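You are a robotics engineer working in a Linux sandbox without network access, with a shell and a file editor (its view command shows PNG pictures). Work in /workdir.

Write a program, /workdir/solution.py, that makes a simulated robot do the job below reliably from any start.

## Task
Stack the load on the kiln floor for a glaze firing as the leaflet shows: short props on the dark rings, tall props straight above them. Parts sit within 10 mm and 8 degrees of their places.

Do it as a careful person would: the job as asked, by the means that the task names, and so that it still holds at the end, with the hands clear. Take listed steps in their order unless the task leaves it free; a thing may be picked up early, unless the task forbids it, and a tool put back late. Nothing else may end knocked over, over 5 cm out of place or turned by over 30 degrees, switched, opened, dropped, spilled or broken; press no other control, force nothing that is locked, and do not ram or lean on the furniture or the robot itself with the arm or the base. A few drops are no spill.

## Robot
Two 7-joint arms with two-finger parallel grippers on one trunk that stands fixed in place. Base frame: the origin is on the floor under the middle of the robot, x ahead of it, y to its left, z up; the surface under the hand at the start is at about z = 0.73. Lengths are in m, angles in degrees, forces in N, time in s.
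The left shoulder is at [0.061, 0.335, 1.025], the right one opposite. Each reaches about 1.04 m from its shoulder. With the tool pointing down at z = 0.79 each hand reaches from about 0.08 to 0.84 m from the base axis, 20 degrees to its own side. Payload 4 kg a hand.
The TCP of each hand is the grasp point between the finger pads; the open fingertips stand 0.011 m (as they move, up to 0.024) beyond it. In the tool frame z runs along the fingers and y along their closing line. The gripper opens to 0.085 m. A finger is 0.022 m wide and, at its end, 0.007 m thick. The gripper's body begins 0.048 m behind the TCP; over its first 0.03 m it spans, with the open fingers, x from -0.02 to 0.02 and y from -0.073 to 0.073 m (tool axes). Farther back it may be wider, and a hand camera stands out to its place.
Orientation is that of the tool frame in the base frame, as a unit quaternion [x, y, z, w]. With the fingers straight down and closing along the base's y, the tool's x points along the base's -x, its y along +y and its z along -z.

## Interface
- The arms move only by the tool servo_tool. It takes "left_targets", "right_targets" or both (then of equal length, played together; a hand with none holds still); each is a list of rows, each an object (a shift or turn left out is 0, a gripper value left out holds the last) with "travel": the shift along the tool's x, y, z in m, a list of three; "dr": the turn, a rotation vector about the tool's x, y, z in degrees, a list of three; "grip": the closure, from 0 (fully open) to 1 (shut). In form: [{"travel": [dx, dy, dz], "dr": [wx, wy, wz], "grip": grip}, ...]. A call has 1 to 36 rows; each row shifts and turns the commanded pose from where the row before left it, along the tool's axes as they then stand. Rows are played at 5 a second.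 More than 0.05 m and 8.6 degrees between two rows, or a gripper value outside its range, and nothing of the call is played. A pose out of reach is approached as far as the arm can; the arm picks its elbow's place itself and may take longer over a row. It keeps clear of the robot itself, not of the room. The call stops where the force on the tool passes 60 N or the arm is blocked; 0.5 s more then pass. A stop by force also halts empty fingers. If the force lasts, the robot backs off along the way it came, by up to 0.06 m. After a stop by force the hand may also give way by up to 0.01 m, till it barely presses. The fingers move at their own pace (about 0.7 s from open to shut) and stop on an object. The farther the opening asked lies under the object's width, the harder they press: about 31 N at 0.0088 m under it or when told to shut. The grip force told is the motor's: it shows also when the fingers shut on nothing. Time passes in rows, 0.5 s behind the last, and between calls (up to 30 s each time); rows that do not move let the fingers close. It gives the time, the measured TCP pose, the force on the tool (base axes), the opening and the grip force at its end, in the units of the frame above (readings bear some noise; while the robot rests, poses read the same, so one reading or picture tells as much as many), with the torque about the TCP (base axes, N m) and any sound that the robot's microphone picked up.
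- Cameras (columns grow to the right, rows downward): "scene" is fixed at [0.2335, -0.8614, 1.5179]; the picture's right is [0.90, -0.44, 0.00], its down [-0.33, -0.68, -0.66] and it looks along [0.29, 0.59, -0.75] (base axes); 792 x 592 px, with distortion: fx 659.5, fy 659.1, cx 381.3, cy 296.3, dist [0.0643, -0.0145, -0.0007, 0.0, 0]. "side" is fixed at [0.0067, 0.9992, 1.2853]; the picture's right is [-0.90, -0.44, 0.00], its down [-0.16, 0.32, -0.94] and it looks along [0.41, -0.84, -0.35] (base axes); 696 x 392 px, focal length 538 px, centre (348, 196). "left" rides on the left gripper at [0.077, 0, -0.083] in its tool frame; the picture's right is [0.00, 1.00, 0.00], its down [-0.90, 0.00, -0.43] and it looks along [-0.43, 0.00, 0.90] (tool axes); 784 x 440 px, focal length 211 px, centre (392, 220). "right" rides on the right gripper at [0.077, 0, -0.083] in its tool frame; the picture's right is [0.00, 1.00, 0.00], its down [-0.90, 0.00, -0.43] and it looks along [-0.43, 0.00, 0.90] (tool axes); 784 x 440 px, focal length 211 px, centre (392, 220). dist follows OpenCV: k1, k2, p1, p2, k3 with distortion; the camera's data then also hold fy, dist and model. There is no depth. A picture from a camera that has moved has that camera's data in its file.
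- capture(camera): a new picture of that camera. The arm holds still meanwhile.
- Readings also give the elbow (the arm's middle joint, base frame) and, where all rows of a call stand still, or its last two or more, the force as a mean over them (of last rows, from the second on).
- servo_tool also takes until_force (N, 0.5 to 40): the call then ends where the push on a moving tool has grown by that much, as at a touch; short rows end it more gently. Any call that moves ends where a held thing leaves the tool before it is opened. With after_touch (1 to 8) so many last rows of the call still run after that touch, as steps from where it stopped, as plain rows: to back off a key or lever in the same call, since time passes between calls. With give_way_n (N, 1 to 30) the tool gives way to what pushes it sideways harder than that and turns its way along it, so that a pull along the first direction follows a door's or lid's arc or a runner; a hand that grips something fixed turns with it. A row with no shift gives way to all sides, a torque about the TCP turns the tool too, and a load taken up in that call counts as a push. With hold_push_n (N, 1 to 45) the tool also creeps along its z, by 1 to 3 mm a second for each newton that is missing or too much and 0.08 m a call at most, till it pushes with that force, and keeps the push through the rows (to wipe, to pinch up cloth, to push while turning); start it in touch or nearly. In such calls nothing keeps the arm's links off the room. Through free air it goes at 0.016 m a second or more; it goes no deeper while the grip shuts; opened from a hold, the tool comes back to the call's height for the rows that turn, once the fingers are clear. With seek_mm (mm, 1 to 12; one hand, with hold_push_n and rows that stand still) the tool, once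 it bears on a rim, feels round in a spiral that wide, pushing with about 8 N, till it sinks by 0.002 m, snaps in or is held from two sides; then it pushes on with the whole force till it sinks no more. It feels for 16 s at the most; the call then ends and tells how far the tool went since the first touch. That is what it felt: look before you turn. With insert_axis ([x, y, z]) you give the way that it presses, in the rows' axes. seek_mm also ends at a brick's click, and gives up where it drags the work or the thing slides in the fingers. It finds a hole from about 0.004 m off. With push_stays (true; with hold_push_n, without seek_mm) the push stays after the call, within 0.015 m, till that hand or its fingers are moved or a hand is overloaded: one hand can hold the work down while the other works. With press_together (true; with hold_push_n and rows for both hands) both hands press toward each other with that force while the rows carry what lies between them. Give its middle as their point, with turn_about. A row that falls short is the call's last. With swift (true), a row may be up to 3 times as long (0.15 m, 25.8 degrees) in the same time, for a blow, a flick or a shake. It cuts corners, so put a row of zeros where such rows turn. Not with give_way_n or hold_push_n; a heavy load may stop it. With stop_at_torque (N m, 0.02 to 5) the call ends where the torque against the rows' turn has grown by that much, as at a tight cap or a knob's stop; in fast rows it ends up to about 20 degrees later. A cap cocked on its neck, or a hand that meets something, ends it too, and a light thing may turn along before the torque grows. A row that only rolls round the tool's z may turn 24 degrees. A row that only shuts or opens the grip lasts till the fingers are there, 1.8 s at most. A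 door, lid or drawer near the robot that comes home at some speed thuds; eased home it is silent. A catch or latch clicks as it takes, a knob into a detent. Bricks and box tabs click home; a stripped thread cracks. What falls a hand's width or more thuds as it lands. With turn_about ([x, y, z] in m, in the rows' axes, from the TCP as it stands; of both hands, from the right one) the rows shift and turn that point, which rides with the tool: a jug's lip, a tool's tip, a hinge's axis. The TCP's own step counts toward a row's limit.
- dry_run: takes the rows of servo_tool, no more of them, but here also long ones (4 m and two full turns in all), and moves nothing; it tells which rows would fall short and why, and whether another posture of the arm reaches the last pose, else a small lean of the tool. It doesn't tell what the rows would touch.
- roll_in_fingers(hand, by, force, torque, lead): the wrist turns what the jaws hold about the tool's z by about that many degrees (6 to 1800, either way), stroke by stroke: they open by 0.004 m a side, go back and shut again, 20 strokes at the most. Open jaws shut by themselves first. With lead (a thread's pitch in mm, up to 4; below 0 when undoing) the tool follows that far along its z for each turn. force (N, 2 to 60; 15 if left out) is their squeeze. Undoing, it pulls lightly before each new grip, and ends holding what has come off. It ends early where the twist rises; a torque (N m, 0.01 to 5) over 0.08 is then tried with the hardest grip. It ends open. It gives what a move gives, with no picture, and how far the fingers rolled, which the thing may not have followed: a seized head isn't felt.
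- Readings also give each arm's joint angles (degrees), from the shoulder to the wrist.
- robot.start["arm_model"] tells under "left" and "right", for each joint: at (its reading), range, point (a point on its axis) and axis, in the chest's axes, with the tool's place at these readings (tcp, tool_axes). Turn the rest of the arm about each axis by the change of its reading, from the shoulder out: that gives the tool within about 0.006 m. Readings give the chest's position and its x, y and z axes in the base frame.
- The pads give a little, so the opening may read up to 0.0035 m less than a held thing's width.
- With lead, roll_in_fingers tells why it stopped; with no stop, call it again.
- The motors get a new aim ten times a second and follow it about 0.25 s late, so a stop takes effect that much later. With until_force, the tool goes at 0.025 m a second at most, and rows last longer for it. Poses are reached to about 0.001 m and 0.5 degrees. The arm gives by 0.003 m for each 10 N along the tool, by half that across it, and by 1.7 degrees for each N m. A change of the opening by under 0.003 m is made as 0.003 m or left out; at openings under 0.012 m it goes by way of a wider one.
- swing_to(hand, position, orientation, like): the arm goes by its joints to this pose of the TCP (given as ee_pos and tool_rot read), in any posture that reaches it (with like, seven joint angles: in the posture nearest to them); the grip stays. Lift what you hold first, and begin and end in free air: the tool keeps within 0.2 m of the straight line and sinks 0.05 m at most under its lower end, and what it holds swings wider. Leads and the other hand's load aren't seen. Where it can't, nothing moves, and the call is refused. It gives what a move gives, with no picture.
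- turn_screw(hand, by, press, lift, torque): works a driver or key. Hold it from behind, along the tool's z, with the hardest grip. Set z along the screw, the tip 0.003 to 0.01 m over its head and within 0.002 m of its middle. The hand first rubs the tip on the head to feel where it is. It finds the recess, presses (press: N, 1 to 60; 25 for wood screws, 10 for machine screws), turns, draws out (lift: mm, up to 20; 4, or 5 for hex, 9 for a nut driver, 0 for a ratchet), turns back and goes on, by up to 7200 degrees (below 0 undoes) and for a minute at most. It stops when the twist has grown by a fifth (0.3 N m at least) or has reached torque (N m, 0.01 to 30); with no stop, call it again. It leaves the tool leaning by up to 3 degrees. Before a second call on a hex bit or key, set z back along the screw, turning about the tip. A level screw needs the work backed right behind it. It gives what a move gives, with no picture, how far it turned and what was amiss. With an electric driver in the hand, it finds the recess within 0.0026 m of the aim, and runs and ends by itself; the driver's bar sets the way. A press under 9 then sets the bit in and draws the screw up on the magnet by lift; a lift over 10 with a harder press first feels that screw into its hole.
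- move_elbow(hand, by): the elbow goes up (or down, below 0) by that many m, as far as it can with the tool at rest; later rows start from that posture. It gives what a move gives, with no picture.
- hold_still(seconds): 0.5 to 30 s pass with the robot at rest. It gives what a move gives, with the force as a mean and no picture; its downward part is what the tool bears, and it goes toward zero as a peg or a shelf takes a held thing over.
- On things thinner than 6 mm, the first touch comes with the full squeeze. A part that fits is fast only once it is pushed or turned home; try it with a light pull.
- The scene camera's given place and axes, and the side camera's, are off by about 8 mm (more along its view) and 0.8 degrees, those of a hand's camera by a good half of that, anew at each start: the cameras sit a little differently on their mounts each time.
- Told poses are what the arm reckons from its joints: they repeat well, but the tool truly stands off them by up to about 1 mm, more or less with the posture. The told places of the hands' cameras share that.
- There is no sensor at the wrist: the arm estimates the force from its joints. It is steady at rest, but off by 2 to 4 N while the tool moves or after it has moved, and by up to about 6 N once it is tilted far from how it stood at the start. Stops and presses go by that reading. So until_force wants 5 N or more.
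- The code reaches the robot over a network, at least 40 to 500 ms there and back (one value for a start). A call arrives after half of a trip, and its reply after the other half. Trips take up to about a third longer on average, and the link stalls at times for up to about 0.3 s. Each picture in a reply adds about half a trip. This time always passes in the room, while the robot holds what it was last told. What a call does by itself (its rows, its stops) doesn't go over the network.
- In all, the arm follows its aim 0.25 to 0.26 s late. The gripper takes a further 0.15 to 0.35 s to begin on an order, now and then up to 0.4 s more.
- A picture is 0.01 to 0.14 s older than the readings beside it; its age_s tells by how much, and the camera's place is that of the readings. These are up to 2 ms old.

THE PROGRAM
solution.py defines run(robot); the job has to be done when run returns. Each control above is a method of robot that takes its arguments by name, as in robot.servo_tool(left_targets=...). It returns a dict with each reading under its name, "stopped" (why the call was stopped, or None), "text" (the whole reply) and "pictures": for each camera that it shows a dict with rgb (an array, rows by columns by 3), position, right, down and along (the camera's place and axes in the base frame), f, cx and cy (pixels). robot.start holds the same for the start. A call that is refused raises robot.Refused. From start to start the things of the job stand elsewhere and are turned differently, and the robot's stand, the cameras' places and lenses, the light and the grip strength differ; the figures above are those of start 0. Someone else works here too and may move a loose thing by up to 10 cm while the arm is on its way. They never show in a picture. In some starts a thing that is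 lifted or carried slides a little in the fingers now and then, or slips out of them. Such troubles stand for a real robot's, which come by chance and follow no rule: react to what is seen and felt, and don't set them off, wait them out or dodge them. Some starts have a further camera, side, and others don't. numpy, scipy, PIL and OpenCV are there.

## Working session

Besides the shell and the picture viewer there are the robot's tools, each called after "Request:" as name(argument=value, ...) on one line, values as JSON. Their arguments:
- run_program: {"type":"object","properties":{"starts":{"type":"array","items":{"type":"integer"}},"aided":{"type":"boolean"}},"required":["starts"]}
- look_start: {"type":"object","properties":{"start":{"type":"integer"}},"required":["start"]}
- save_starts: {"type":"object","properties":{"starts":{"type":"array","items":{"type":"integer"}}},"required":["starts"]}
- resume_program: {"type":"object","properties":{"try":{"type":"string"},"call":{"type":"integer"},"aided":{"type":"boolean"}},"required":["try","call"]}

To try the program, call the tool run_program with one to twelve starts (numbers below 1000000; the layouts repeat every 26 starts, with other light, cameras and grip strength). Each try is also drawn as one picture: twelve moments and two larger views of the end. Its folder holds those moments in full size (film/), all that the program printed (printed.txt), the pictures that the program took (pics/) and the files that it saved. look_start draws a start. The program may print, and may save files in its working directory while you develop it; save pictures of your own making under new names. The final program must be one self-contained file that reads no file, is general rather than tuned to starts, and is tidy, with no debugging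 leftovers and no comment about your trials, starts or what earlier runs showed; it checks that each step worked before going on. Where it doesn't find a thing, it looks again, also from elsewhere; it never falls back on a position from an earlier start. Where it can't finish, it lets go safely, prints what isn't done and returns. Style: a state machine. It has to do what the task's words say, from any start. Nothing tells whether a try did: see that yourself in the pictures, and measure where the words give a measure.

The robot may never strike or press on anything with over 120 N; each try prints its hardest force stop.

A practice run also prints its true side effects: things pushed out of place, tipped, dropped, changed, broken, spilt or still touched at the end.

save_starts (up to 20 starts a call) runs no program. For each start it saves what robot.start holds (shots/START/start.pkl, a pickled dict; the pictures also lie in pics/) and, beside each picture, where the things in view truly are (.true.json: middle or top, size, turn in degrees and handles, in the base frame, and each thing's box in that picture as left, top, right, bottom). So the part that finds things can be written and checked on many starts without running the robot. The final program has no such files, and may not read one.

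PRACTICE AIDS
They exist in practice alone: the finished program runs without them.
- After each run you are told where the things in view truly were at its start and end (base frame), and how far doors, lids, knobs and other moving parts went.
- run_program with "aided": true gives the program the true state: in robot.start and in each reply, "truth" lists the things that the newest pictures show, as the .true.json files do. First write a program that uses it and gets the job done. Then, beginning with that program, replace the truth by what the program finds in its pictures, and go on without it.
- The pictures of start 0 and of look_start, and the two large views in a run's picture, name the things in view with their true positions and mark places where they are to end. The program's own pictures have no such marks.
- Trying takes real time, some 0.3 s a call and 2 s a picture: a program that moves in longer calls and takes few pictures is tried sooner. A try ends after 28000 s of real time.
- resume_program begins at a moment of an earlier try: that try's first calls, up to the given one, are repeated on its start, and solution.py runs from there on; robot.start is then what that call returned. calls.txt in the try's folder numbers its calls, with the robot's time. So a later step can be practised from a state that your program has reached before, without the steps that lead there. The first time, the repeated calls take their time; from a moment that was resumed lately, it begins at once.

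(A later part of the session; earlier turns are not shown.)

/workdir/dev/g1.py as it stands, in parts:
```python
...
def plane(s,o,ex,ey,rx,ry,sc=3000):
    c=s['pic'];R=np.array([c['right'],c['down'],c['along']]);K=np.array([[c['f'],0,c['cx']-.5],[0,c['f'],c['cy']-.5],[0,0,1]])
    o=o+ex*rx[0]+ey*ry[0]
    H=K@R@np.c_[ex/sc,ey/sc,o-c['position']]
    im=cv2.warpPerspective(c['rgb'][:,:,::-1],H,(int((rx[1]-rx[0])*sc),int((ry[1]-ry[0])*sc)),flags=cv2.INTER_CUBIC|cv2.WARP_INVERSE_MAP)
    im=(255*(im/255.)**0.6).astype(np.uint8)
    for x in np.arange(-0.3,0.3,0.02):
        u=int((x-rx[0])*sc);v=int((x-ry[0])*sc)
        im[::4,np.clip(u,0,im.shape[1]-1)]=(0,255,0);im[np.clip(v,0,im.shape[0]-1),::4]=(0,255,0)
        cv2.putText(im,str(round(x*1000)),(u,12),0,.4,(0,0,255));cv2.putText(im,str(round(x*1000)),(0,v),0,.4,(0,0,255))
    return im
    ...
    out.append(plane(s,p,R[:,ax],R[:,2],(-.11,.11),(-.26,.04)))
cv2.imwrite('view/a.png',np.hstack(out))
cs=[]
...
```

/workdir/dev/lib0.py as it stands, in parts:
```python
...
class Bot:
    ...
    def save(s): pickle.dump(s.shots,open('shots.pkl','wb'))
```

Request:
run_program(starts=[0], aided=true)

```text
start 0: the program ran to its end; ended at 100 s after 64 calls; force stops 0; side effects: none; picture: runs/006_start0/film.png
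truly, at the start (base frame, m): kiln floor middle [0.563, -0.1, 0.761], turned -90.0 degrees; short kiln prop middle [0.595, 0.281, 0.76], turned 114.0 degrees; short kiln prop middle [0.5, 0.277, 0.76], turned 127.0 degrees; short kiln prop middle [0.599, 0.043, 0.76], turned 8.0 degrees; vented kiln batt middle [0.605, 0.155, 0.751], turned -90.0 degrees; tall kiln prop middle [0.443, -0.616, 0.761], turned -114.0 degrees; tall kiln prop middle [0.409, -0.357, 0.77], turned 71.0 degrees; tall kiln prop middle [0.684, -0.519, 0.761], turned 37.0 degrees; vented kiln batt middle [0.605, -0.355, 0.751], turned -90.0 degrees; salt dish middle [0.416, 0.295, 0.752], turned -89.0 degrees; small tumbler middle [0.394, -0.479, 0.764], turned 40.0 degrees; salt dish middle [0.486, 0.193, 0.752], turned 13.0 degrees; small tumbler middle [0.48, -0.38, 0.764], turned -90.0 degrees; cone pack middle [0.39, 0.091, 0.756], turned -156.0 degrees; egg cup middle [0.469, -0.286, 0.76], turned -46.0 degrees; little jar middle [0.48, 0.09, 0.76], turned -90.0 degrees
truly, at the end (base frame, m): kiln floor middle [0.563, -0.1, 0.761], turned -90.0 degrees; short kiln prop middle [0.595, 0.281, 0.76], turned 114.0 degrees; short kiln prop middle [0.5, 0.277, 0.76], turned 127.0 degrees; short kiln prop middle [0.599, 0.043, 0.76], turned 8.0 degrees; vented kiln batt middle [0.605, 0.155, 0.751], turned -90.0 degrees; tall kiln prop middle [0.443, -0.616, 0.761], turned -114.0 degrees; tall kiln prop middle [0.409, -0.357, 0.77], turned 71.0 degrees; tall kiln prop middle [0.684, -0.519, 0.761], turned 37.0 degrees; vented kiln batt middle [0.605, -0.355, 0.751], turned -90.0 degrees; salt dish middle [0.416, 0.295, 0.752], turned -89.0 degrees; small tumbler middle [0.394, -0.479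, 0.764], turned 40.0 degrees; salt dish middle [0.486, 0.193, 0.752], turned 13.0 degrees; small tumbler middle [0.48, -0.38, 0.764], turned -90.0 degrees; cone pack middle [0.39, 0.091, 0.756], turned -156.0 degrees; egg cup middle [0.469, -0.286, 0.76], turned -46.0 degrees; little jar middle [0.48, 0.09, 0.76], turned -90.0 degrees
r as the arm can: row 1'] []
{'stopped': None, 't': 51.4, 'left_ee_pos': [0.4504, 0.3002, 0.9492], 'left_tool_rot': [-0.003, 1.0, -0.003, -0.004], 'left_contact_force': [1.7, 0.2, 0.0], 'left_ft_torque': [-0.02, 0.26, -0.04], 'left_finger_gap': 0.0853, 'left_grip_force': 0.1, 'left_joint angles': [-40.9, 33.9, -68.4, 103.1, 33.7, 67.3, 141.6], 'left_elbow': [0.228, 0.4878, 1.3771]} TEXT ['t: 51.4'] []
left err [-0.4 -0.9  0.6] [ 0.   -0.46 -0.34] None [-44.6, 25.4, -75.7, 83.4, 24.8, 89.6, 150.6] [1.4, -0.1, 0.5] 0.0853
{'stopped': None, 't': 61.8, 'left_ee_pos': [0.5004, 0.1003, 1.099], 'left_tool_rot': [0.965, -0.26, 0.002, 0.0], 'left_contact_force': [1.4, 0.6, -1.3], 'left_ft_torque': [-0.11, 0.29, 0.01], 'left_finger_gap': 0.0853, 'left_grip_force': 0.0, 'left_joint angles': [13.4, 27.7, -25.7, 63.0, 11.7, 91.5, -5.9], 'left_elbow': [0.2491, 0.291, 1.399]} TEXT ['t: 61.8'] []
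{'stopped': None, 't': 68.8, 'left_ee_pos': [0.5005, 0.1002, 1.0992], 'left_tool_rot': [0.708, 0.707, 0.001, 0.001], 'left_contact_force': [1.7, 1.1, 1.2], 'left_ft_torque': [-0.12, 0.34, 0.04], 'left_finger_gap': 0.0853, 'left_grip_force': 0.1, 'left_joint angles': [14.7, 27.4, -23.2, 62.9, 10.5, 91.4, -125.1], 'left_elbow': [0.247, 0.2871, 1.3991]} TEXT ['t: 68.8'] []
[ 0.   0.  -0.1] [0.708, 0.706, 0.001, 0.0] 69.7
[0. 0. 0.] [0.708, 0.706, 0.001, 0.0] 70.7
[0. 0. 0.] [0.708, 0.706, 0.001, 0.0] 71.6
[0. 0. 0.] [0.708, 0.706, 0.001, 0.0] 72.6
[0. 0. 0.] [0.708, 0.706, 0.001, 0.0] 73.7
[-0.2 -0.3 -0.8] [0.708, 0.706, 0.001, 0.0] 74.9
[-0.2 -0.4 -0.8] [0.708, 0.706, 0.001, 0.0] 76.0
[-0.2 -0.2 -1.9] [0.708, 0.706, 0.001, 0.0] 77.2
[-0.2 -0.3 -1.8] [0.708, 0.706, 0.001, 0.0] 78.4
[-0.1  0.  -2.8] [0.708, 0.706, 0.001, 0.0] 79.5
left err [-0.9 -0.2  0.7] [-0.41  0.08  0.32] None [7.9, 24.7, -22.3, 76.0, 8.9, 80.9, -120.0] [1.6, -0.3, 1.0] 0.0853
left err [-0.2 -0.2 -0.2] [ 0.24 -0.08 -0.16] None [8.3, 24.9, -22.2, 75.9, 9.5, 81.0, -119.9] [0.8, 0.5, -1.0] 0.0853
left err [-0.3 -0.1  0. ] [ 0.24 -0.08 -0.16] None [8.3, 24.8, -22.2, 75.9, 9.5, 81.0, -119.9] [0.9, 0.7, -1.1] 0.0853
left err [ 1.1  0.7 -0.2] [-0.32  0.16  0.32] None [8.0, 25.0, -22.1, 75.6, 9.0, 81.0, -119.9] [1.1, 0.7, 0.3] 0.0853
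{'stopped': None, 'taken': ''} TEXT ['taken'] ['left']
0.1 0.0763 0.0 85.2
0.2 0.0684 0.0 86.6
0.3 0.0592 0.1 87.9
0.4 0.0513 0.0 89.2
0.5 0.0423 0.1 90.6
0.6 0.0345 0.2 91.9
0.7 0.0252 0.0 93.1
0.8 0.0171 0.1 94.6
0.9 0.0087 0.0 95.8
0.6 0.0339 0.0 97.3
0.3 0.06 0.0 98.9
0 0.0853 0.0 100.3
```

```bash
cd /workdir; d=$(ls -d runs/*start0 | tail -1); head -n 42 $d/printed.txt | cut -c1-900
```

```text
{'stopped': None, 'every row is in reach': ''} TEXT ['every row is in reach'] []
{'stopped': None, 'left hand would fall short': 'row 1, 2 (row 1: joint 4 at its end (1 is at the shoulder); short by 0.004 m and 1.0 degrees; no clear posture reaches the last pose from here; it does with the tool turned by [0.0, 15.0, 0.0] degrees about the base axes)'} TEXT ['left hand would fall short: row 1, 2 (row 1: joint 4 at its end (1 is at the shoulder); short by 0.004 m and 1.0 degrees; no clear posture reaches the last pose from here; it does with the tool turned by [0.0, 15.0, 0.0] degrees about the base axes)'] []
{'stopped': None, 'left hand would fall short': 'row 1, 2 (row 1: joint 6, 7 at its end (1 is at the shoulder); short by 0.077 m and 38.0 degrees; another posture of the arm reaches the last pose)'} TEXT ['left hand would fall short: row 1, 2 (row 1: joint 6, 7 at its end (1 is at the shoulder); short by 0.077 m and 38.0 degrees; another posture of the arm reaches the last pose)'] []
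{'stopped': None} TEXT ['right hand would fall short: row 1 (row 1: the arm would meet the other arm; short by 0.094 m and 0.0 degrees; no clear posture reaches the last pose from here; it does with the tool turned by [21.0, 21.0, 0.0] degrees about the base axes)'] []
{'stopped': None, 'every row is in reach': ''} TEXT ['every row is in reach'] []
{'stopped': None, 'every row is in reach': ''} TEXT ['every row is in reach'] []
{'stopped': None, 'every row is in reach': ''} TEXT ['every row is in reach'] []
right err [-0.3 -0.4 -0.5] [0.34 0.   0.  ] None [-64.2, 37.7, -90.2, 80.1, 37.9, 97.8, 160.2] [-0.8, 0.1, -2.7] 0.0853
left err [-0.2  0.8  0.2] [-0.11 -0.11  0.23] None [-11.4, 18.6, -20.1, 104.4, 7.3, 58.2, 168.2] [1.6, 1.0, 0.3] 0.0853
5.6 [0.188, 0.3621, 1.424]
  settle [ 0.2 -0.7  0.4]
  settle [0. 0. 0.]
left err [0.1 0.1 0.3] [-0.16  0.16 -0.32] None [1.7, 17.5, -3.0, 104.5, 0.9, 58.2, 85.2] [0.9, 0.4, 0.3] 0.0853
11.3 [0.1861, 0.332, 1.4259]
  settle [ 0.   0.1 -0.1]
  settle [0.  0.  0.1]
left err [0.2 0.1 0.6] [ 0.34 -0.11  0.  ] None [17.1, 17.2, 16.3, 105.3, -5.3, 58.1, 1.3] [2.0, -2.2, -0.1] 0.0853
17.2 [0.1829, 0.2979, 1.4259]
  settle [ 0.1  0.3 -0.2]
  settle [-0.1  0.  -0.1]
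left err [0.8 0.6 0.5] [ 0.11 -0.    0.  ] None [43.7, 55.2, 11.5, 35.8, -9.3, 89.6, -37.0] [1.3, 0.0, 0.7] 0.0853
23.4 [0.3141, 0.094, 1.2639]
  settle [0.  0.  0.1]
  settle [ 0.   0.  -0.1]
left err [-0.9 -1.   0.2] [-0.08 -0.24 -0.08] None [39.6, 55.0, -4.2, 36.3, 3.5, 88.5, 48.0] [2.2, -0.2, -1.0] 0.0853
29.8 [0.3291, 0.115, 1.266]
  settle [0.1 0.2 0.1]
  settle [ 0.   0.  -0.1]
left err [-0.2 -0.7  0.1] [-0.24 -0.24 -0.08] None [2.0, 2.0, 2.4, 124.2, -0.4, 53.6, 90.7] [2.8, 0.5, -0.4] 0.0853
35.6 [0.0749, 0.335, 1.445]
  settle [-0.1 -0.1 -0.1]
  settle [0. 0. 0.]
left err [-0.4  0.   0.1] [0.08 0.24 0.  ] None [1.3, 15.3, 1.9, 134.3, -0.9, 30.6, 91.3] [0.1, 0.5, -0.6] 0.0853
39.5 [0.1711, 0.3332, 1.4309]
  settle [ 0.2 -0.1  0.4]
  settle [-0.1  0.  -0.1]
left err [ 0.6  0.1 -1.1] [-0.34  0.46  0.  ] None [-9.2, 18.8, -17.1, 104.0, 5.9, 58.5, 169.8] [1.3, 0.8, 0.5] 0.0853
45.2 [0.1911, 0.357, 1.4241]
  settle [-0.2 -0.1  0.1]
  settle [ 0.   0.  -0.1]
{'stopped': None, 't': 48.7, 'left_ee_pos': [0.4504, 0.3, 0.949], 'left_tool_rot': [-0.002, 1.0, -0.003, -0.003], 'left_contact_force': [1.5, 0.7, 0.2], 'left_ft_torque': [-0.02, 0.2, -0.11], 'left_finger_gap': 0.0853, 'left_grip_force': 0.0, 'left_joint angles': [-9.2, 18.7, -17.0, 104.1, 5.9, 58.4, 169.6], 'left_elbow': [0.19, 0.357, 1.424], 'left hand out of reach, approached as far as the arm can': 'row 1'} TEXT ['t: 48.7', 'left hand out of reach, approached as far as the arm can: row 1'] []
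{'stopped': None, 't': 51.4, 'left_ee_pos': [0.4504, 0.3002, 0.9492], 'left_tool_rot': [-0.003, 1.0, -0.003, -0.004], 'left_contact_force': [1.7, 0.2, 0.0], 'left_ft_torque': [-0.02, 0.26, -0.04], 'left_finger_gap': 0.0853, 'left_grip_force': 0.1, 'left_joint angles': [-40.9, 33.9, -68.4, 103.1, 33.7, 67.3, 141.6], 'left_elbow': [0.228, 0.4878, 1.3771]} TEXT ['t: 51.4'] []
```

```bash
cd /workdir; cat > dev/lib1.py <<'E'
import numpy as np, pickle, time
from scipy.spatial.transform import Rotation as Rot
DOWN=Rot.from_quat([0,1,0,0])
def ori(yaw=0,lean=(0,0,0)): return Rot.from_rotvec(lean,degrees=True)*Rot.from_euler('z',yaw,degrees=True)*DOWN
CAM=np.array([0.077,0,-0.083])
class Arm:
    def __init__(s,robot,h,log):
        s.robot=robot;s.h=h;s.r=robot.start;s.log=log
        s.p=np.array(s.r[h+'_ee_pos']);s.R=Rot.from_quat(s.r[h+'_tool_rot']);s.yaw=0.;s.lean=np.zeros(3)
        s.sg=1 if h=='left' else -1
    def go(s,p,yaw,lean=(0,0,0),grip=None,still=2):
        p=np.array(p,float);lean=np.array(lean,float)
        n=int(max(np.linalg.norm(p-s.p)/0.045,(abs(yaw-s.yaw)+np.linalg.norm(lean-s.lean))/7.5))+1
        rows=[];pc,Rc=s.p,s.R
        for k in range(1,n+1):
            t=k/n;pn=s.p+(p-s.p)*t;Rn=ori(s.yaw+(yaw-s.yaw)*t,s.lean+(lean-s.lean)*t)
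            rows.append({'travel':Rc.inv().apply(pn-pc).tolist(),'dr':(Rc.inv()*Rn).as_rotvec(degrees=True).tolist()});pc,Rc=pn,Rn
            if grip is not None: rows[-1]['grip']=grip
        rows+=[{}]*still
        for i in range(0,len(rows),36): s.r=s.robot.servo_tool(**{s.h+'_targets':rows[i:i+36]})
        s.p,s.R,s.yaw,s.lean=p,Rc,yaw,lean
        e=np.array(s.r[s.h+'_ee_pos'])-p
        print(s.h,s.r['t'],'err',np.round(e*1000,1),np.round((Rot.from_quat(s.r[s.h+'_tool_rot'])*Rc.inv()).as_rotvec(degrees=True),2),s.r['stopped'],s.r[s.h+'_joint angles'],[k for k in s.r if 'reach' in k])
        if np.linalg.norm(e)>0.005: s.p=p+e;s.R=Rot.from_quat(s.r[s.h+'_tool_rot'])
    def cam(s,c,yaw,lean=(0,0,0)): s.go(np.array(c)-ori(yaw,lean).apply(CAM),yaw,lean)
    def aim(s,P,D,yaw,lean=(0,0,0)):
        s.cam(np.array(P)-D*ori(yaw,lean).apply([-0.12,0,0.993]),yaw,lean)
    def shot(s,tag):
        r=s.robot.capture(camera=s.h)
        s.log.append(dict(cam=s.h,tag=tag,pic=r['pictures'][s.h],truth=r.get('truth'),read={k:v for k,v in s.r.items() if k not in('pictures','truth','arm_model')}))
E
cat dev/lib1.py > solution.py; cat >> solution.py <<'E'
def run(robot):
    log=[]; T=robot.start['truth']
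    F=[t for t in T if t['name']=='kiln floor'][0]; xf,yf,_=F['centre']; P=np.array([xf,yf,0.784])
    arms=[Arm(robot,h,log) for h in('left','right')]
    for a in arms: a.go([0.36,0.5*a.sg,1.12],60*a.sg)
    for a in arms:
        g=a.sg
        d=P-[0.061,0.335*g,0.784]; az=np.degrees(np.arctan2(d[1],d[0])); d/=np.linalg.norm(d)
        L=np.cross(d,[0,0,1])
        a.aim(P,0.25,az+70*g);a.shot('cal')
        a.aim(P,0.26,az+100*g,L*35);a.shot('cal')
        a.aim(P,0.26,az+260*g,L*35);a.shot('cal')
        a.aim(P,0.25,az+250*g);a.shot('cal')
        for dx,dy in [(0.11,0.12),(0.11,0.28),(0.11,0.44),(-0.06,0.44),(-0.06,0.28),(-0.06,0.12)]:
            a.cam([xf+dx,yf+dy*g,1.0],180*g);a.shot('sur')
        for t in T:
            if t['tilt']>5 and (t['centre'][1]-yf)*g>0:
                for yaw in (130,230):
                    a.go([t['centre'][0],t['centre'][1],0.87],yaw*g);a.shot('near')
                a.go(a.p+[0,0,0.06],a.yaw)
        a.go([0.36,0.5*g,1.12],180*g)
    pickle.dump(dict(shots=log,truth=T,start=robot.start['pictures']),open('shots.pkl','wb'))
E
```

```text
(no output)
```

Request:
run_program(starts=[0,1,3], aided=true)

```text
start 0: the program ran to its end; ended at 75 s after 44 calls; force stops 0; side effects: none; picture: runs/007_start0/film.png
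truly, at the start (base frame, m): kiln floor middle [0.563, -0.1, 0.761], turned -90.0 degrees; short kiln prop middle [0.595, 0.281, 0.76], turned 114.0 degrees; short kiln prop middle [0.5, 0.277, 0.76], turned 127.0 degrees; short kiln prop middle [0.599, 0.043, 0.76], turned 8.0 degrees; vented kiln batt middle [0.605, 0.155, 0.751], turned -90.0 degrees; tall kiln prop middle [0.443, -0.616, 0.761], turned -114.0 degrees; tall kiln prop middle [0.409, -0.357, 0.77], turned 71.0 degrees; tall kiln prop middle [0.684, -0.519, 0.761], turned 37.0 degrees; vented kiln batt middle [0.605, -0.355, 0.751], turned -90.0 degrees; salt dish middle [0.416, 0.295, 0.752], turned -89.0 degrees; small tumbler middle [0.394, -0.479, 0.764], turned 40.0 degrees; salt dish middle [0.486, 0.193, 0.752], turned 13.0 degrees; small tumbler middle [0.48, -0.38, 0.764], turned -90.0 degrees; cone pack middle [0.39, 0.091, 0.756], turned -156.0 degrees; egg cup middle [0.469, -0.286, 0.76], turned -46.0 degrees; little jar middle [0.48, 0.09, 0.76], turned -90.0 degrees
truly, at the end (base frame, m): kiln floor middle [0.563, -0.1, 0.761], turned -90.0 degrees; short kiln prop middle [0.595, 0.281, 0.76], turned 114.0 degrees; short kiln prop middle [0.5, 0.277, 0.76], turned 127.0 degrees; short kiln prop middle [0.599, 0.043, 0.76], turned 8.0 degrees; vented kiln batt middle [0.605, 0.155, 0.751], turned -90.0 degrees; tall kiln prop middle [0.443, -0.616, 0.761], turned -114.0 degrees; tall kiln prop middle [0.409, -0.357, 0.77], turned 71.0 degrees; tall kiln prop middle [0.684, -0.519, 0.761], turned 37.0 degrees; vented kiln batt middle [0.605, -0.355, 0.751], turned -90.0 degrees; salt dish middle [0.416, 0.295, 0.752], turned -89.0 degrees; small tumbler middle [0.394, -0.479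, 0.764], turned 40.0 degrees; salt dish middle [0.486, 0.193, 0.752], turned 13.0 degrees; small tumbler middle [0.48, -0.38, 0.764], turned -90.0 degrees; cone pack middle [0.39, 0.091, 0.756], turned -156.0 degrees; egg cup middle [0.469, -0.286, 0.76], turned -46.0 degrees; little jar middle [0.48, 0.09, 0.76], turned -90.0 degrees
left 3.1 err [ 0.   0.  -0.5] [-0.1  -0.06 -0.25] None [-26.1, 4.1, 4.1, 88.7, -0.4, 87.2, 150.5] []
right 6.0 err [-0.4 -0.3 -0.5] [-0.1   0.06 -0.26] None [-91.0, 21.9, -87.3, 87.1, 22.0, 91.7, 124.3] []
left 10.3 err [-0.8 -0.2 -0.7] [-0.08 -0.14 -0.02] None [33.6, 61.1, -16.4, 25.0, 14.5, 94.8, 110.4] []
left 13.8 err [-0.2 -0.2 -0.4] [ 0.07 -0.15 -0.43] None [23.7, 24.6, -12.6, 113.8, 6.8, 7.4, 81.3] []
left 19.8 err [-0.6  0.1 -0.6] [-0.11 -0.08 -0.25] None [71.1, 25.8, 32.9, 115.5, -60.2, 13.1, -28.2] []
left 22.9 err [-0.6 -0.1 -0.8] [ 0.14 -0.08 -0.13] None [57.9, 55.4, 43.3, 43.0, -34.2, 90.3, -59.1] []
left 25.1 err [-0.4 -0.3 -0.4] [0.11 0.23 0.11] None [43.5, 50.6, 33.0, 56.6, -25.3, 79.1, -16.0] []
left 27.5 err [-0.2 -0.1 -0.2] [0.11 0.11 0.11] None [33.4, 42.1, 33.9, 74.4, -23.3, 70.4, 1.2] []
left 29.9 err [ 0.2 -0.1  0.3] [0.11 0.11 0.  ] None [18.6, 39.7, 35.3, 79.4, -23.3, 68.2, 19.1] []
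left 32.2 err [ 0.2  0.  -0.2] [0.11 0.11 0.  ] None [28.7, 19.5, 39.3, 113.5, -15.4, 52.3, 18.5] []
left 34.5 err [-0.2 -0.1 -0.6] [0.11 0.11 0.  ] None [48.9, 22.7, 36.1, 108.2, -16.2, 54.3, -5.4] []
left 36.8 err [ 0.  -0.2 -1. ] [0.   0.11 0.  ] None [61.4, 32.5, 33.2, 92.0, -19.6, 61.5, -22.8] []
left 40.7 err [ 0.4 -0.1 -0.2] [0.23 0.11 0.  ] None [25.4, 5.2, 61.4, 90.0, -4.4, 87.5, 36.2] []
right 44.1 err [-0.3 -0.3 -0.7] [ 0.21 -0.09 -0.11] None [-4.3, 50.9, -56.7, 65.6, 40.8, 82.5, 89.2] []
right 47.7 err [0.3 0.  0.3] [-0.14 -0.03 -0.14] None [-5.1, 14.6, -23.3, 131.6, 63.9, 0.7, 25.6] []
right 53.7 err [-0.7 -0.1 -0. ] [-0.18 -0.2  -0.01] None [50.5, 12.8, 19.9, 133.3, -27.5, -0.2, -59.8] []
right 56.6 err [-0.1 -0.3 -0.3] [-0.04 -0.11 -0.11] None [43.6, 36.6, 25.9, 75.7, -15.8, 71.3, -62.2] []
right 59.3 err [-0.6 -0.7  0.3] [ 0.11 -0.11  0.23] None [19.2, 38.2, 14.0, 76.7, -9.5, 66.1, -4.0] []
right 61.9 err [ 0.  -0.8  0.4] [ 0.11 -0.11  0.23] None [3.2, 37.3, 15.5, 78.6, -10.4, 65.4, 13.7] []
right 64.2 err [ 0.  -0.7  0.5] [ 0.11 -0.11  0.23] None [-14.1, 42.2, 15.0, 69.1, -10.8, 70.0, 29.2] []
right 66.5 err [-0.1 -0.4 -0.5] [ 0.11 -0.23  0.23] None [-19.0, 23.6, 15.5, 103.0, -7.8, 54.4, 37.9] []
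right 68.8 err [ 0.1 -0.4 -0.5] [ 0.11 -0.23  0.23] None [2.9, 17.5, 14.1, 112.5, -5.6, 50.6, 14.2] []
right 71.2 err [ 0.  -0.3  0.1] [ 0.   -0.11 -0.  ] None [23.4, 18.7, 8.8, 110.1, -3.5, 51.3, -12.8] []
right 74.5 err [ 0.1 -0.5  0.5] [ 0.   -0.23 -0.  ] None [-6.1, 3.8, 26.1, 89.2, -1.8, 87.2, 32.2] []

start 1: the program crashed; ended at 12 s after 7 calls; force stops 0; side effects: none; picture: runs/007_start1/film.png
truly, at the start (base frame, m): kiln floor middle [0.414, 0.074, 0.761], turned 6.0 degrees; short kiln prop middle [0.405, 0.486, 0.76], turned -112.0 degrees; short kiln prop middle [0.362, 0.375, 0.76], turned -98.0 degrees; short kiln prop middle [0.273, 0.32, 0.76], turned 10.0 degrees; vented kiln batt middle [0.455, 0.355, 0.751], turned -90.0 degrees; tall kiln prop middle [0.268, -0.188, 0.77], turned 166.0 degrees; tall kiln prop middle [0.245, -0.382, 0.761], turned -138.0 degrees; tall kiln prop middle [0.25, -0.14, 0.77], turned -90.0 degrees; vented kiln batt middle [0.455, -0.155, 0.751], turned -90.0 degrees; salt dish middle [0.33, 0.483, 0.752], turned 127.0 degrees; small tumbler middle [0.377, -0.344, 0.755], turned -136.0 degrees; salt dish middle [0.209, 0.46, 0.752], turned -177.0 degrees; small tumbler middle [0.333, -0.227, 0.764], turned 68.0 degrees; cone pack middle [0.215, 0.341, 0.756], turned 120.0 degrees; egg cup middle [0.35, -0.121, 0.76], turned 158.0 degrees; little jar middle [0.33, 0.29, 0.76], turned -90.0 degrees
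truly, at the end (base frame, m): kiln floor middle [0.414, 0.074, 0.761], turned 6.0 degrees; short kiln prop middle [0.405, 0.486, 0.76], turned -112.0 degrees; short kiln prop middle [0.362, 0.375, 0.76], turned -98.0 degrees; short kiln prop middle [0.273, 0.32, 0.76], turned 10.0 degrees; vented kiln batt middle [0.455, 0.355, 0.751], turned -90.0 degrees; tall kiln prop middle [0.268, -0.188, 0.77], turned 166.0 degrees; tall kiln prop middle [0.245, -0.382, 0.761], turned -138.0 degrees; tall kiln prop middle [0.25, -0.14, 0.77], turned -90.0 degrees; vented kiln batt middle [0.455, -0.155, 0.751], turned -90.0 degrees; salt dish middle [0.33, 0.483, 0.752], turned 127.0 degrees; small tumbler middle [0.377, -0.344, 0.755], turned -136.0 degrees; salt dish middle [0.209, 0.46, 0.752], turned -177.0 degrees; small tumbler middle [0.333, -0.227, 0.764], turned 68.0 degrees; cone pack middle [0.215, 0.341, 0.756], turned 120.0 degrees; egg cup middle [0.35, -0.121, 0.76], turned 158.0 degrees; little jar middle [0.33, 0.29, 0.76], turned -90.0 degrees
left 2.9 err [-0.3  0.3 -0.1] [ 0.06 -0.1   0.1 ] None [-83.0, 10.7, -63.8, 87.3, 9.5, 87.8, 139.1] []
right 5.9 err [-0.4 -0.4 -0.1] [-0.1   0.06 -0.1 ] None [-41.9, 4.7, -13.5, 88.1, 1.2, 87.3, 148.4] []
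left 9.0 err [-0.4 -0.6 -0.9] [ 0.14 -0.08 -0.06] None [-3.7, 36.4, -56.0, 91.7, 31.9, 69.3, 87.7] []
left 11.8 err [ 5.3 -3.2  1.7] [ 1.77  0.86 -1.27] None [-55.9, 8.6, -79.8, 145.0, 16.8, 1.1, 79.9] ['left hand out of reach, approached as far as the arm can']
Traceback (most recent call last):
  File "solution.py", line 42, in run
    a.aim(P,0.26,az+260*g,L*35);a.shot('cal')
    ~~~~~^^^^^^^^^^^^^^^^^^^^^^
  File "solution.py", line 27, in aim
    s.cam(np.array(P)-D*ori(yaw,lean).apply([-0.12,0,0.993]),yaw,lean)
    ~~~~~^^^^^^^^^^^^^^^^^^^^^^^^^^^^^^^^^^^^^^^^^^^^^^^^^^^^^^^^^^^^^
  File "solution.py", line 25, in cam
    def cam(s,c,yaw,lean=(0,0,0)): s.go(np.array(c)-ori(yaw,lean).apply(CAM),yaw,lean)
                                   ~~~~^^^^^^^^^^^^^^^^^^^^^^^^^^^^^^^^^^^^^^^^^^^^^^^
  File "solution.py", line 20, in go
    for i in range(0,len(rows),36): s.r=s.robot.servo_tool(**{s.h+'_targets':rows[i:i+36]})
                                        ~~~~~~~~~~~~~~~~~~^^^^^^^^^^^^^^^^^^^^^^^^^^^^^^^^^
Refused: row 1 steps farther than a row can; nothing moved

start 3: the program crashed; ended at 55 s after 35 calls; force stops 0; side effects: none; picture: runs/007_start3/film.png
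truly, at the start (base frame, m): kiln floor middle [0.413, -0.05, 0.761], turned -90.0 degrees; short kiln prop middle [0.222, 0.233, 0.76], turned 0.0 degrees; short kiln prop middle [0.391, 0.391, 0.743], turned -2.0 degrees; short kiln prop middle [0.254, 0.172, 0.76], turned 73.0 degrees; vented kiln batt middle [0.455, 0.205, 0.751], turned -90.0 degrees; tall kiln prop middle [0.267, -0.298, 0.77], turned 98.0 degrees; tall kiln prop middle [0.24, -0.488, 0.743], turned 180.0 degrees; tall kiln prop middle [0.238, -0.347, 0.77], turned -24.0 degrees; vented kiln batt middle [0.455, -0.305, 0.751], turned -90.0 degrees; salt dish middle [0.309, 0.33, 0.752], turned -116.0 degrees; small tumbler middle [0.333, -0.352, 0.764], turned -9.0 degrees; salt dish middle [0.33, 0.225, 0.752], turned -90.0 degrees; small tumbler middle [0.43, -0.496, 0.749], turned -5.0 degrees; cone pack middle [0.25, 0.12, 0.756], turned -90.0 degrees; egg cup middle [0.319, -0.293, 0.76], turned -170.0 degrees; little jar middle [0.331, 0.158, 0.76], turned 0.0 degrees
truly, at the end (base frame, m): kiln floor middle [0.413, -0.05, 0.761], turned -90.0 degrees; short kiln prop middle [0.222, 0.233, 0.76], turned 0.0 degrees; short kiln prop middle [0.391, 0.391, 0.743], turned -2.0 degrees; short kiln prop middle [0.254, 0.172, 0.76], turned 73.0 degrees; vented kiln batt middle [0.455, 0.205, 0.751], turned -90.0 degrees; tall kiln prop middle [0.267, -0.298, 0.77], turned 98.0 degrees; tall kiln prop middle [0.24, -0.488, 0.743], turned 180.0 degrees; tall kiln prop middle [0.238, -0.347, 0.77], turned -24.0 degrees; vented kiln batt middle [0.455, -0.305, 0.751], turned -90.0 degrees; salt dish middle [0.309, 0.33, 0.752], turned -116.0 degrees; small tumbler middle [0.333, -0.352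, 0.764], turned -9.0 degrees; salt dish middle [0.33, 0.225, 0.752], turned -90.0 degrees; small tumbler middle [0.43, -0.496, 0.749], turned -5.0 degrees; cone pack middle [0.25, 0.12, 0.756], turned -90.0 degrees; egg cup middle [0.319, -0.293, 0.76], turned -170.0 degrees; little jar middle [0.331, 0.158, 0.76], turned 0.0 degrees
.5, 105.4, -140.6, -64.1, 126.6] []
left 28.6 err [1.4 0.4 0. ] [ 0.11 -0.11  0.11] None [-54.0, 39.4, -71.3, 106.6, -138.5, -65.3, 147.3] []
left 30.8 err [ 0.9  0.  -0.3] [ 0.23 -0.11  0.11] None [-89.4, 27.7, -96.7, 132.9, -145.8, -55.7, 150.8] []
left 32.9 err [0.4 0.4 0. ] [ 0.23 -0.11  0.11] None [-46.8, 18.1, -85.1, 130.9, -155.9, -50.1, 125.9] []
left 35.1 err [ 0.1  0.2 -0.8] [ 0.11 -0.11  0.11] None [3.5, 26.9, -63.5, 115.9, -150.3, -55.3, 97.6] []
left 38.0 err [ 1.2  0.8 -0.6] [-0.05 -0.1  -0.05] None [-61.1, 57.6, -90.6, 120.0, -119.0, -74.9, 175.0] []
left 42.1 err [ 0.8  0.7 -0.3] [ 0.05 -0.1  -0.1 ] None [-58.0, 39.0, -70.4, 120.1, -133.6, -55.0, 91.8] []
left 43.8 err [ 0.9  0.  -0.1] [ 0.05 -0.1  -0.2 ] None [-64.0, 34.4, -78.8, 114.6, -141.7, -63.6, 98.4] []
left 46.3 err [ 1.   0.  -0.2] [ 0.11 -0.23  0.  ] None [-83.8, 41.4, -109.6, 87.2, -139.7, -104.8, 160.8] []
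right 49.5 err [ 0.1  0.4 -0.2] [ 0.03  0.11 -0.1 ] None [-1.5, 39.9, -59.8, 88.8, 35.5, 72.2, 85.3] []
right 53.0 err [ 1.5 -0.1  2.2] [-0.19  0.56  0.05] None [-46.3, 8.6, -72.7, 144.9, 30.0, -1.0, 65.1] []
right 54.1 err [ 58.2 -70.2   2.1] [-70.68 -57.4  131.47] None [-46.3, 8.6, -72.7, 144.9, 30.0, -1.0, 65.1] ['right hand out of reach, approached as far as the arm can']
Traceback (most recent call last):
  File "solution.py", line 43, in run
    a.aim(P,0.25,az+250*g);a.shot('cal')
    ~~~~~^^^^^^^^^^^^^^^^^
  File "solution.py", line 27, in aim
    s.cam(np.array(P)-D*ori(yaw,lean).apply([-0.12,0,0.993]),yaw,lean)
    ~~~~~^^^^^^^^^^^^^^^^^^^^^^^^^^^^^^^^^^^^^^^^^^^^^^^^^^^^^^^^^^^^^
  File "solution.py", line 25, in cam
    def cam(s,c,yaw,lean=(0,0,0)): s.go(np.array(c)-ori(yaw,lean).apply(CAM),yaw,lean)
                                   ~~~~^^^^^^^^^^^^^^^^^^^^^^^^^^^^^^^^^^^^^^^^^^^^^^^
  File "solution.py", line 20, in go
    for i in range(0,len(rows),36): s.r=s.robot.servo_tool(**{s.h+'_targets':rows[i:i+36]})
                                        ~~~~~~~~~~~~~~~~~~^^^^^^^^^^^^^^^^^^^^^^^^^^^^^^^^^
Refused: row 1 steps farther than a row can; nothing moved
```

```bash
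cd /workdir; cat runs/*start3/printed.txt | cut -c1-200
```

```text
left 3.4 err [ 0.1  0.1 -0.4] [ 0.1   0.06 -0.1 ] None [-23.7, 4.1, 6.6, 88.7, -0.4, 87.3, 150.5] []
right 6.3 err [-0.5  0.   0.6] [ 0.11  0.2  -0.1 ] None [-89.7, 18.1, -80.8, 86.7, 17.8, 90.5, 129.5] []
left 9.9 err [-0.  -0.3 -0.4] [ 0.04 -0.22  0.3 ] None [31.2, 37.0, -20.3, 74.8, 13.0, 70.4, 105.2] []
left 13.0 err [ 0.5  0.3 -0.2] [-0.04 -0.28  0.05] None [8.1, 11.7, -31.2, 137.0, -1.9, -1.7, 92.6] []
left 18.7 err [0.2 0.5 0.3] [-0.01 -0.03 -0.04] None [31.3, 11.1, -29.4, 137.2, -81.4, -11.8, -6.0] []
left 22.3 err [-0.1 -0.3 -0.2] [-0.   -0.   -0.06] None [22.7, 41.8, -54.3, 81.6, -145.7, -74.0, 78.2] []
left 24.4 err [ 0.5  0.3 -0.1] [ 0.11 -0.11  0.11] None [-1.4, 43.0, -61.2, 92.7, -140.0, -68.8, 111.3] []
left 26.5 err [ 0.2  0.2 -0.3] [ 0.11 -0.11  0.11] None [-28.6, 38.0, -67.5, 105.4, -140.6, -64.1, 126.6] []
left 28.6 err [1.4 0.4 0. ] [ 0.11 -0.11  0.11] None [-54.0, 39.4, -71.3, 106.6, -138.5, -65.3, 147.3] []
left 30.8 err [ 0.9  0.  -0.3] [ 0.23 -0.11  0.11] None [-89.4, 27.7, -96.7, 132.9, -145.8, -55.7, 150.8] []
left 32.9 err [0.4 0.4 0. ] [ 0.23 -0.11  0.11] None [-46.8, 18.1, -85.1, 130.9, -155.9, -50.1, 125.9] []
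left 35.1 err [ 0.1  0.2 -0.8] [ 0.11 -0.11  0.11] None [3.5, 26.9, -63.5, 115.9, -150.3, -55.3, 97.6] []
left 38.0 err [ 1.2  0.8 -0.6] [-0.05 -0.1  -0.05] None [-61.1, 57.6, -90.6, 120.0, -119.0, -74.9, 175.0] []
left 42.1 err [ 0.8  0.7 -0.3] [ 0.05 -0.1  -0.1 ] None [-58.0, 39.0, -70.4, 120.1, -133.6, -55.0, 91.8] []
left 43.8 err [ 0.9  0.  -0.1] [ 0.05 -0.1  -0.2 ] None [-64.0, 34.4, -78.8, 114.6, -141.7, -63.6, 98.4] []
left 46.3 err [ 1.   0.  -0.2] [ 0.11 -0.23  0.  ] None [-83.8, 41.4, -109.6, 87.2, -139.7, -104.8, 160.8] []
right 49.5 err [ 0.1  0.4 -0.2] [ 0.03  0.11 -0.1 ] None [-1.5, 39.9, -59.8, 88.8, 35.5, 72.2, 85.3] []
right 53.0 err [ 1.5 -0.1  2.2] [-0.19  0.56  0.05] None [-46.3, 8.6, -72.7, 144.9, 30.0, -1.0, 65.1] []
right 54.1 err [ 58.2 -70.2   2.1] [-70.68 -57.4  131.47] None [-46.3, 8.6, -72.7, 144.9, 30.0, -1.0, 65.1] ['right hand out of reach, approached as far as the arm can']
Traceback (most recent call last):
  File "solution.py", line 43, in run
    a.aim(P,0.25,az+250*g);a.shot('cal')
    ~~~~~^^^^^^^^^^^^^^^^^
  File "solution.py", line 27, in aim
    s.cam(np.array(P)-D*ori(yaw,lean).apply([-0.12,0,0.993]),yaw,lean)
    ~~~~~^^^^^^^^^^^^^^^^^^^^^^^^^^^^^^^^^^^^^^^^^^^^^^^^^^^^^^^^^^^^^
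  File "solution.py", line 25, in cam
    def cam(s,c,yaw,lean=(0,0,0)): s.go(np.array(c)-ori(yaw,lean).apply(CAM),yaw,lean)
                                   ~~~~^^^^^^^^^^^^^^^^^^^^^^^^^^^^^^^^^^^^^^^^^^^^^^^
  File "solution.py", line 20, in go
    for i in range(0,len(rows),36): s.r=s.robot.servo_tool(**{s.h+'_targets':rows[i:i+36]})
                                        ~~~~~~~~~~~~~~~~~~^^^^^^^^^^^^^^^^^^^^^^^^^^^^^^^^^
Refused: row 1 steps farther than a row can; nothing moved
```

```bash
cd /workdir; cat > dev/v0.py <<'E'
import numpy as np, cv2, pickle
from scipy.spatial.transform import Rotation as Rot
from scipy.optimize import least_squares
MM=1e-3
def unit(v): return v/np.maximum(np.linalg.norm(v,axis=-1,keepdims=True),1e-12)
def rz(a): return Rot.from_euler('z',a,degrees=True).as_matrix()
def ring(r,h,n1,n2,n=24,at=(0,0)):
    a=np.arange(n)*2*np.pi/n; e=np.c_[np.cos(a),np.sin(a),0*a]; z=np.array([0,0,1.])
    return np.stack([e*r+[at[0],at[1],h],np.cross(z,e),e*n1[0]+z*n1[1],e*n2[0]+z*n2[1]],1)
def line(a,b,n1,n2,n):
    a,b=np.array(a,float),np.array(b,float);t=(np.arange(n)+.5)[:,None]/n
    return np.stack(np.broadcast_arrays(a+(b-a)*t,unit(b-a),np.array(n1,float),np.array(n2,float)),1)
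def rect(cx,cy,w,d,h,n,s=1):
    P=[(cx-w/2,cy-d/2,h),(cx+w/2,cy-d/2,h),(cx+w/2,cy+d/2,h),(cx-w/2,cy+d/2,h)];N=[(0,-1,0),(1,0,0),(0,1,0),(-1,0,0)]
    return np.concatenate([line(P[i],P[(i+1)%4],(0,0,1),np.array(N[i])*s,n) for i in range(4)])
class View:
    def __init__(s,pic):
        s.rgb=pic['rgb'];s.img=cv2.GaussianBlur(pic['rgb'].astype(np.float32),(0,0),0.7)
        s.C0=np.array(pic['position']);s.R0=Rot.from_matrix([pic['right'],pic['down'],pic['along']]).as_matrix();s.f=pic['f'];s.c=np.array([pic['cx'],pic['cy']])-.5
        s.mount(np.zeros(6))
        s.free=np.ones((440,784),np.uint8)
        cv2.fillPoly(s.free,[np.int32([[20,440],[150,320],[225,300],[280,245],[316,245],[316,300],[290,370],[495,370],[460,300],[460,245],[500,245],[555,300],[640,320],[765,440]])],0)
    def mount(s,m): s.C=s.C0+m[:3]@s.R0; s.R=Rot.from_rotvec(m[3:6]).as_matrix()@s.R0
    def project(s,P):
        q=(P-s.C)@s.R.T; return q[...,:2]/np.maximum(q[...,2:],1e-3)*s.f+s.c
    def ray(s,uv): return unit(np.concatenate([(np.array(uv,float)-s.c)/s.f,np.ones(np.shape(uv)[:-1]+(1,))],-1)@s.R)
    def at(s,im,uv):
        m=uv.reshape(-1,uv.shape[-2],2).astype(np.float32)
        return cv2.remap(im,m,None,cv2.INTER_LINEAR).reshape(uv.shape[:-1]+im.shape[2:])
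def edges(v,P,T,L):
    uv=v.project(P);m=np.cross(P-v.C,T)@v.R.T;n=unit(m[:,:2])
    d=np.arange(-L-1,L+1.01,.25)
    pts=uv[:,None]+d[None,:,None]*n[:,None]
    pr=v.at(v.img,pts);ok=v.at(v.free,pts).min(1)>0
    g=np.linalg.norm(pr[:,4:]-pr[:,:-4],axis=-1);d=d[2:-2]
    pk=(g[:,1:-1]>=g[:,2:])&(g[:,1:-1]>=g[:,:-2])
    k=np.argmax(pk*np.sqrt(g[:,1:-1])*np.exp(-.5*(d[1:-1]/L)**2),1)+1;i=np.arange(len(k))
    w=np.exp(-.5*((d[None]-d[k][:,None])/1.0)**2)*np.maximum(g-.6*g[i,k][:,None],0)
    off=(w*d).sum(1)/(w.sum(1)+1e-9)
    return uv+off[:,None]*n,n,ok*pk[i,k-1]*np.clip(g[i,k]/15,0,1)
E
cat > dev/c0.py <<'E'
exec(open('dev/v0.py').read())
D=pickle.load(open('runs/007_start0/shots.pkl','rb'))
V=[(View(s['pic']),s['cam'],s['tag']) for s in D['shots']]
V=[v for v in V if v[2]=='cal']+[V[4],V[9],V[14],V[19]]
def model(g):
    w,d,u,v1,v2,ri,ro=g*MM
    return np.concatenate([rect(0,0,w,d,0,16)]+[ring(r,0,(0,1),(0,1),16,at) for at in((u,v1),(-u,v1),(0,v2)) for r in (ri,ro)])
x=np.r_[0.57,-0.1,0.784,-90,np.zeros(12),214,174,66,-46,48,14,16,0,0,0]
def pts(x,v,h):
    v.f=211.3+x[23];v.c=np.array([391.5,219.5])+x[24:26]
    v.mount(x[4:10] if h=='left' else x[10:16]);M=model(x[16:23]);R=rz(x[3]);return M[:,0]@R.T+x[:3],M[:,1]@R.T
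for it,L in enumerate((14,10,6,4,3,2,1.5,1.5,1.5)):
    E=[edges(v,*pts(x,v,h),L) for v,h,_ in V]
    def res(x):
        r=[((v.project(pts(x,v,h)[0])-e[0])*e[1]).sum(1)*e[2] for (v,h,_),e in zip(V,E)]
        return np.r_[np.concatenate(r),(x[16:23]-[214,174,66,-46,48,14,16])*(100 if it<5 else .01),x[23:]*(100 if it<7 else 0.01)]
    o=least_squares(res,x,loss='cauchy',f_scale=max(L/5,.3),x_scale='jac');x=o.x
    print(L,np.median(np.abs(o.fun[o.fun!=0])).round(3),x[:4].round(4),(x[4:16]*1000).round(1),x[16:].round(2))
ims=[]
for v,h,_ in V[:6]:
    im=cv2.resize(v.rgb[:,:,::-1],None,fx=2,fy=2,interpolation=cv2.INTER_CUBIC)
    for p in v.project(pts(x,v,h)[0]): cv2.circle(im,tuple(np.int32(p*2+1)),1,(255,0,0),-1)
    ims.append(im[:600,450:1110])
cv2.imwrite('view/a.png',np.vstack([np.hstack(ims[:3]),np.hstack(ims[3:])]))
np.save('dev/x0.npy',x)
E
python3 dev/c0.py
```

```text
14 0.784 [  0.5702  -0.1008   0.7837 -90.1642] [ 1.2  2.6  5.5 -4.3 -6.6 -0.8  2.2 -0.3  7.3 -3.7 10.9  0.7] [214.01 174.01  65.99 -46.    48.    12.75  13.16  -0.    -0.     0.  ]
10 0.759 [  0.57    -0.1008   0.7833 -90.3142] [ 0.9  2.5  6.5 -3.9 -8.  -1.7  2.4 -0.7  8.2 -2.8 11.5  0.6] [214.   174.01  66.   -46.    48.    12.71  12.94  -0.     0.     0.  ]
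6 0.615 [  0.57    -0.1008   0.7833 -90.3382] [ 0.4  2.3  6.7 -4.1 -9.6 -2.7  2.1 -1.7  8.3  0.5 10.2  0.6] [214.   174.    66.   -46.    48.    12.71  12.85   0.    -0.     0.  ]
4 0.553 [  0.5699  -0.1008   0.7835 -90.3027] [ 0.4  2.3  6.5 -3.9 -9.8 -2.7  2.2 -2.1  8.2  2.  10.7  0.3] [214.   174.    66.   -46.    48.    12.74  12.83   0.    -0.     0.  ]
3 0.512 [  0.5698  -0.1008   0.7838 -90.2756] [ 0.6  2.6  6.1 -4.5 -9.  -2.8  2.1 -1.8  8.1  1.6 10.9 -0.8] [214.   174.    66.   -46.    48.    12.8   12.83   0.    -0.     0.  ]
2 0.373 [  0.5701  -0.1007   0.7843 -90.2445] [ 1.6  3.7  4.9 -6.2 -4.5 -2.4  1.3 -0.7  6.8 -0.1  8.5 -2.3] [214.87 175.19  66.1  -46.79  47.26  12.87  12.88   0.    -0.    -0.  ]
1.5 0.301 [  0.5702  -0.1006   0.7846 -90.2673] [ 2.2  4.3  4.3 -7.4 -1.1 -2.7  1.5  0.4  6.2 -2.8  9.7 -3.1] [214.72 175.53  66.1  -47.14  46.99  12.91  12.93  -0.    -0.     0.  ]
1.5 0.29 [  0.5701  -0.1007   0.7847 -90.2716] [ 2.2  4.9  3.8 -7.5  0.2 -2.5  1.1  1.2  5.9 -3.8  9.8 -3.7] [ 2.1485e+02  1.7566e+02  6.6090e+01 -4.7180e+01  4.6950e+01  1.2940e+01
  1.2940e+01  1.2000e-01 -3.0000e-01  3.6000e-01]
1.5 0.291 [  0.5701  -0.1007   0.7847 -90.2698] [ 2.3  5.2  3.7 -7.6  0.5 -2.3  0.9  1.3  5.8 -3.3  9.7 -3.6] [ 2.1489e+02  1.7569e+02  6.6040e+01 -4.7190e+01  4.6940e+01  1.2940e+01
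  1.2940e+01  1.1000e-01 -4.0000e-01  5.0000e-01]
```

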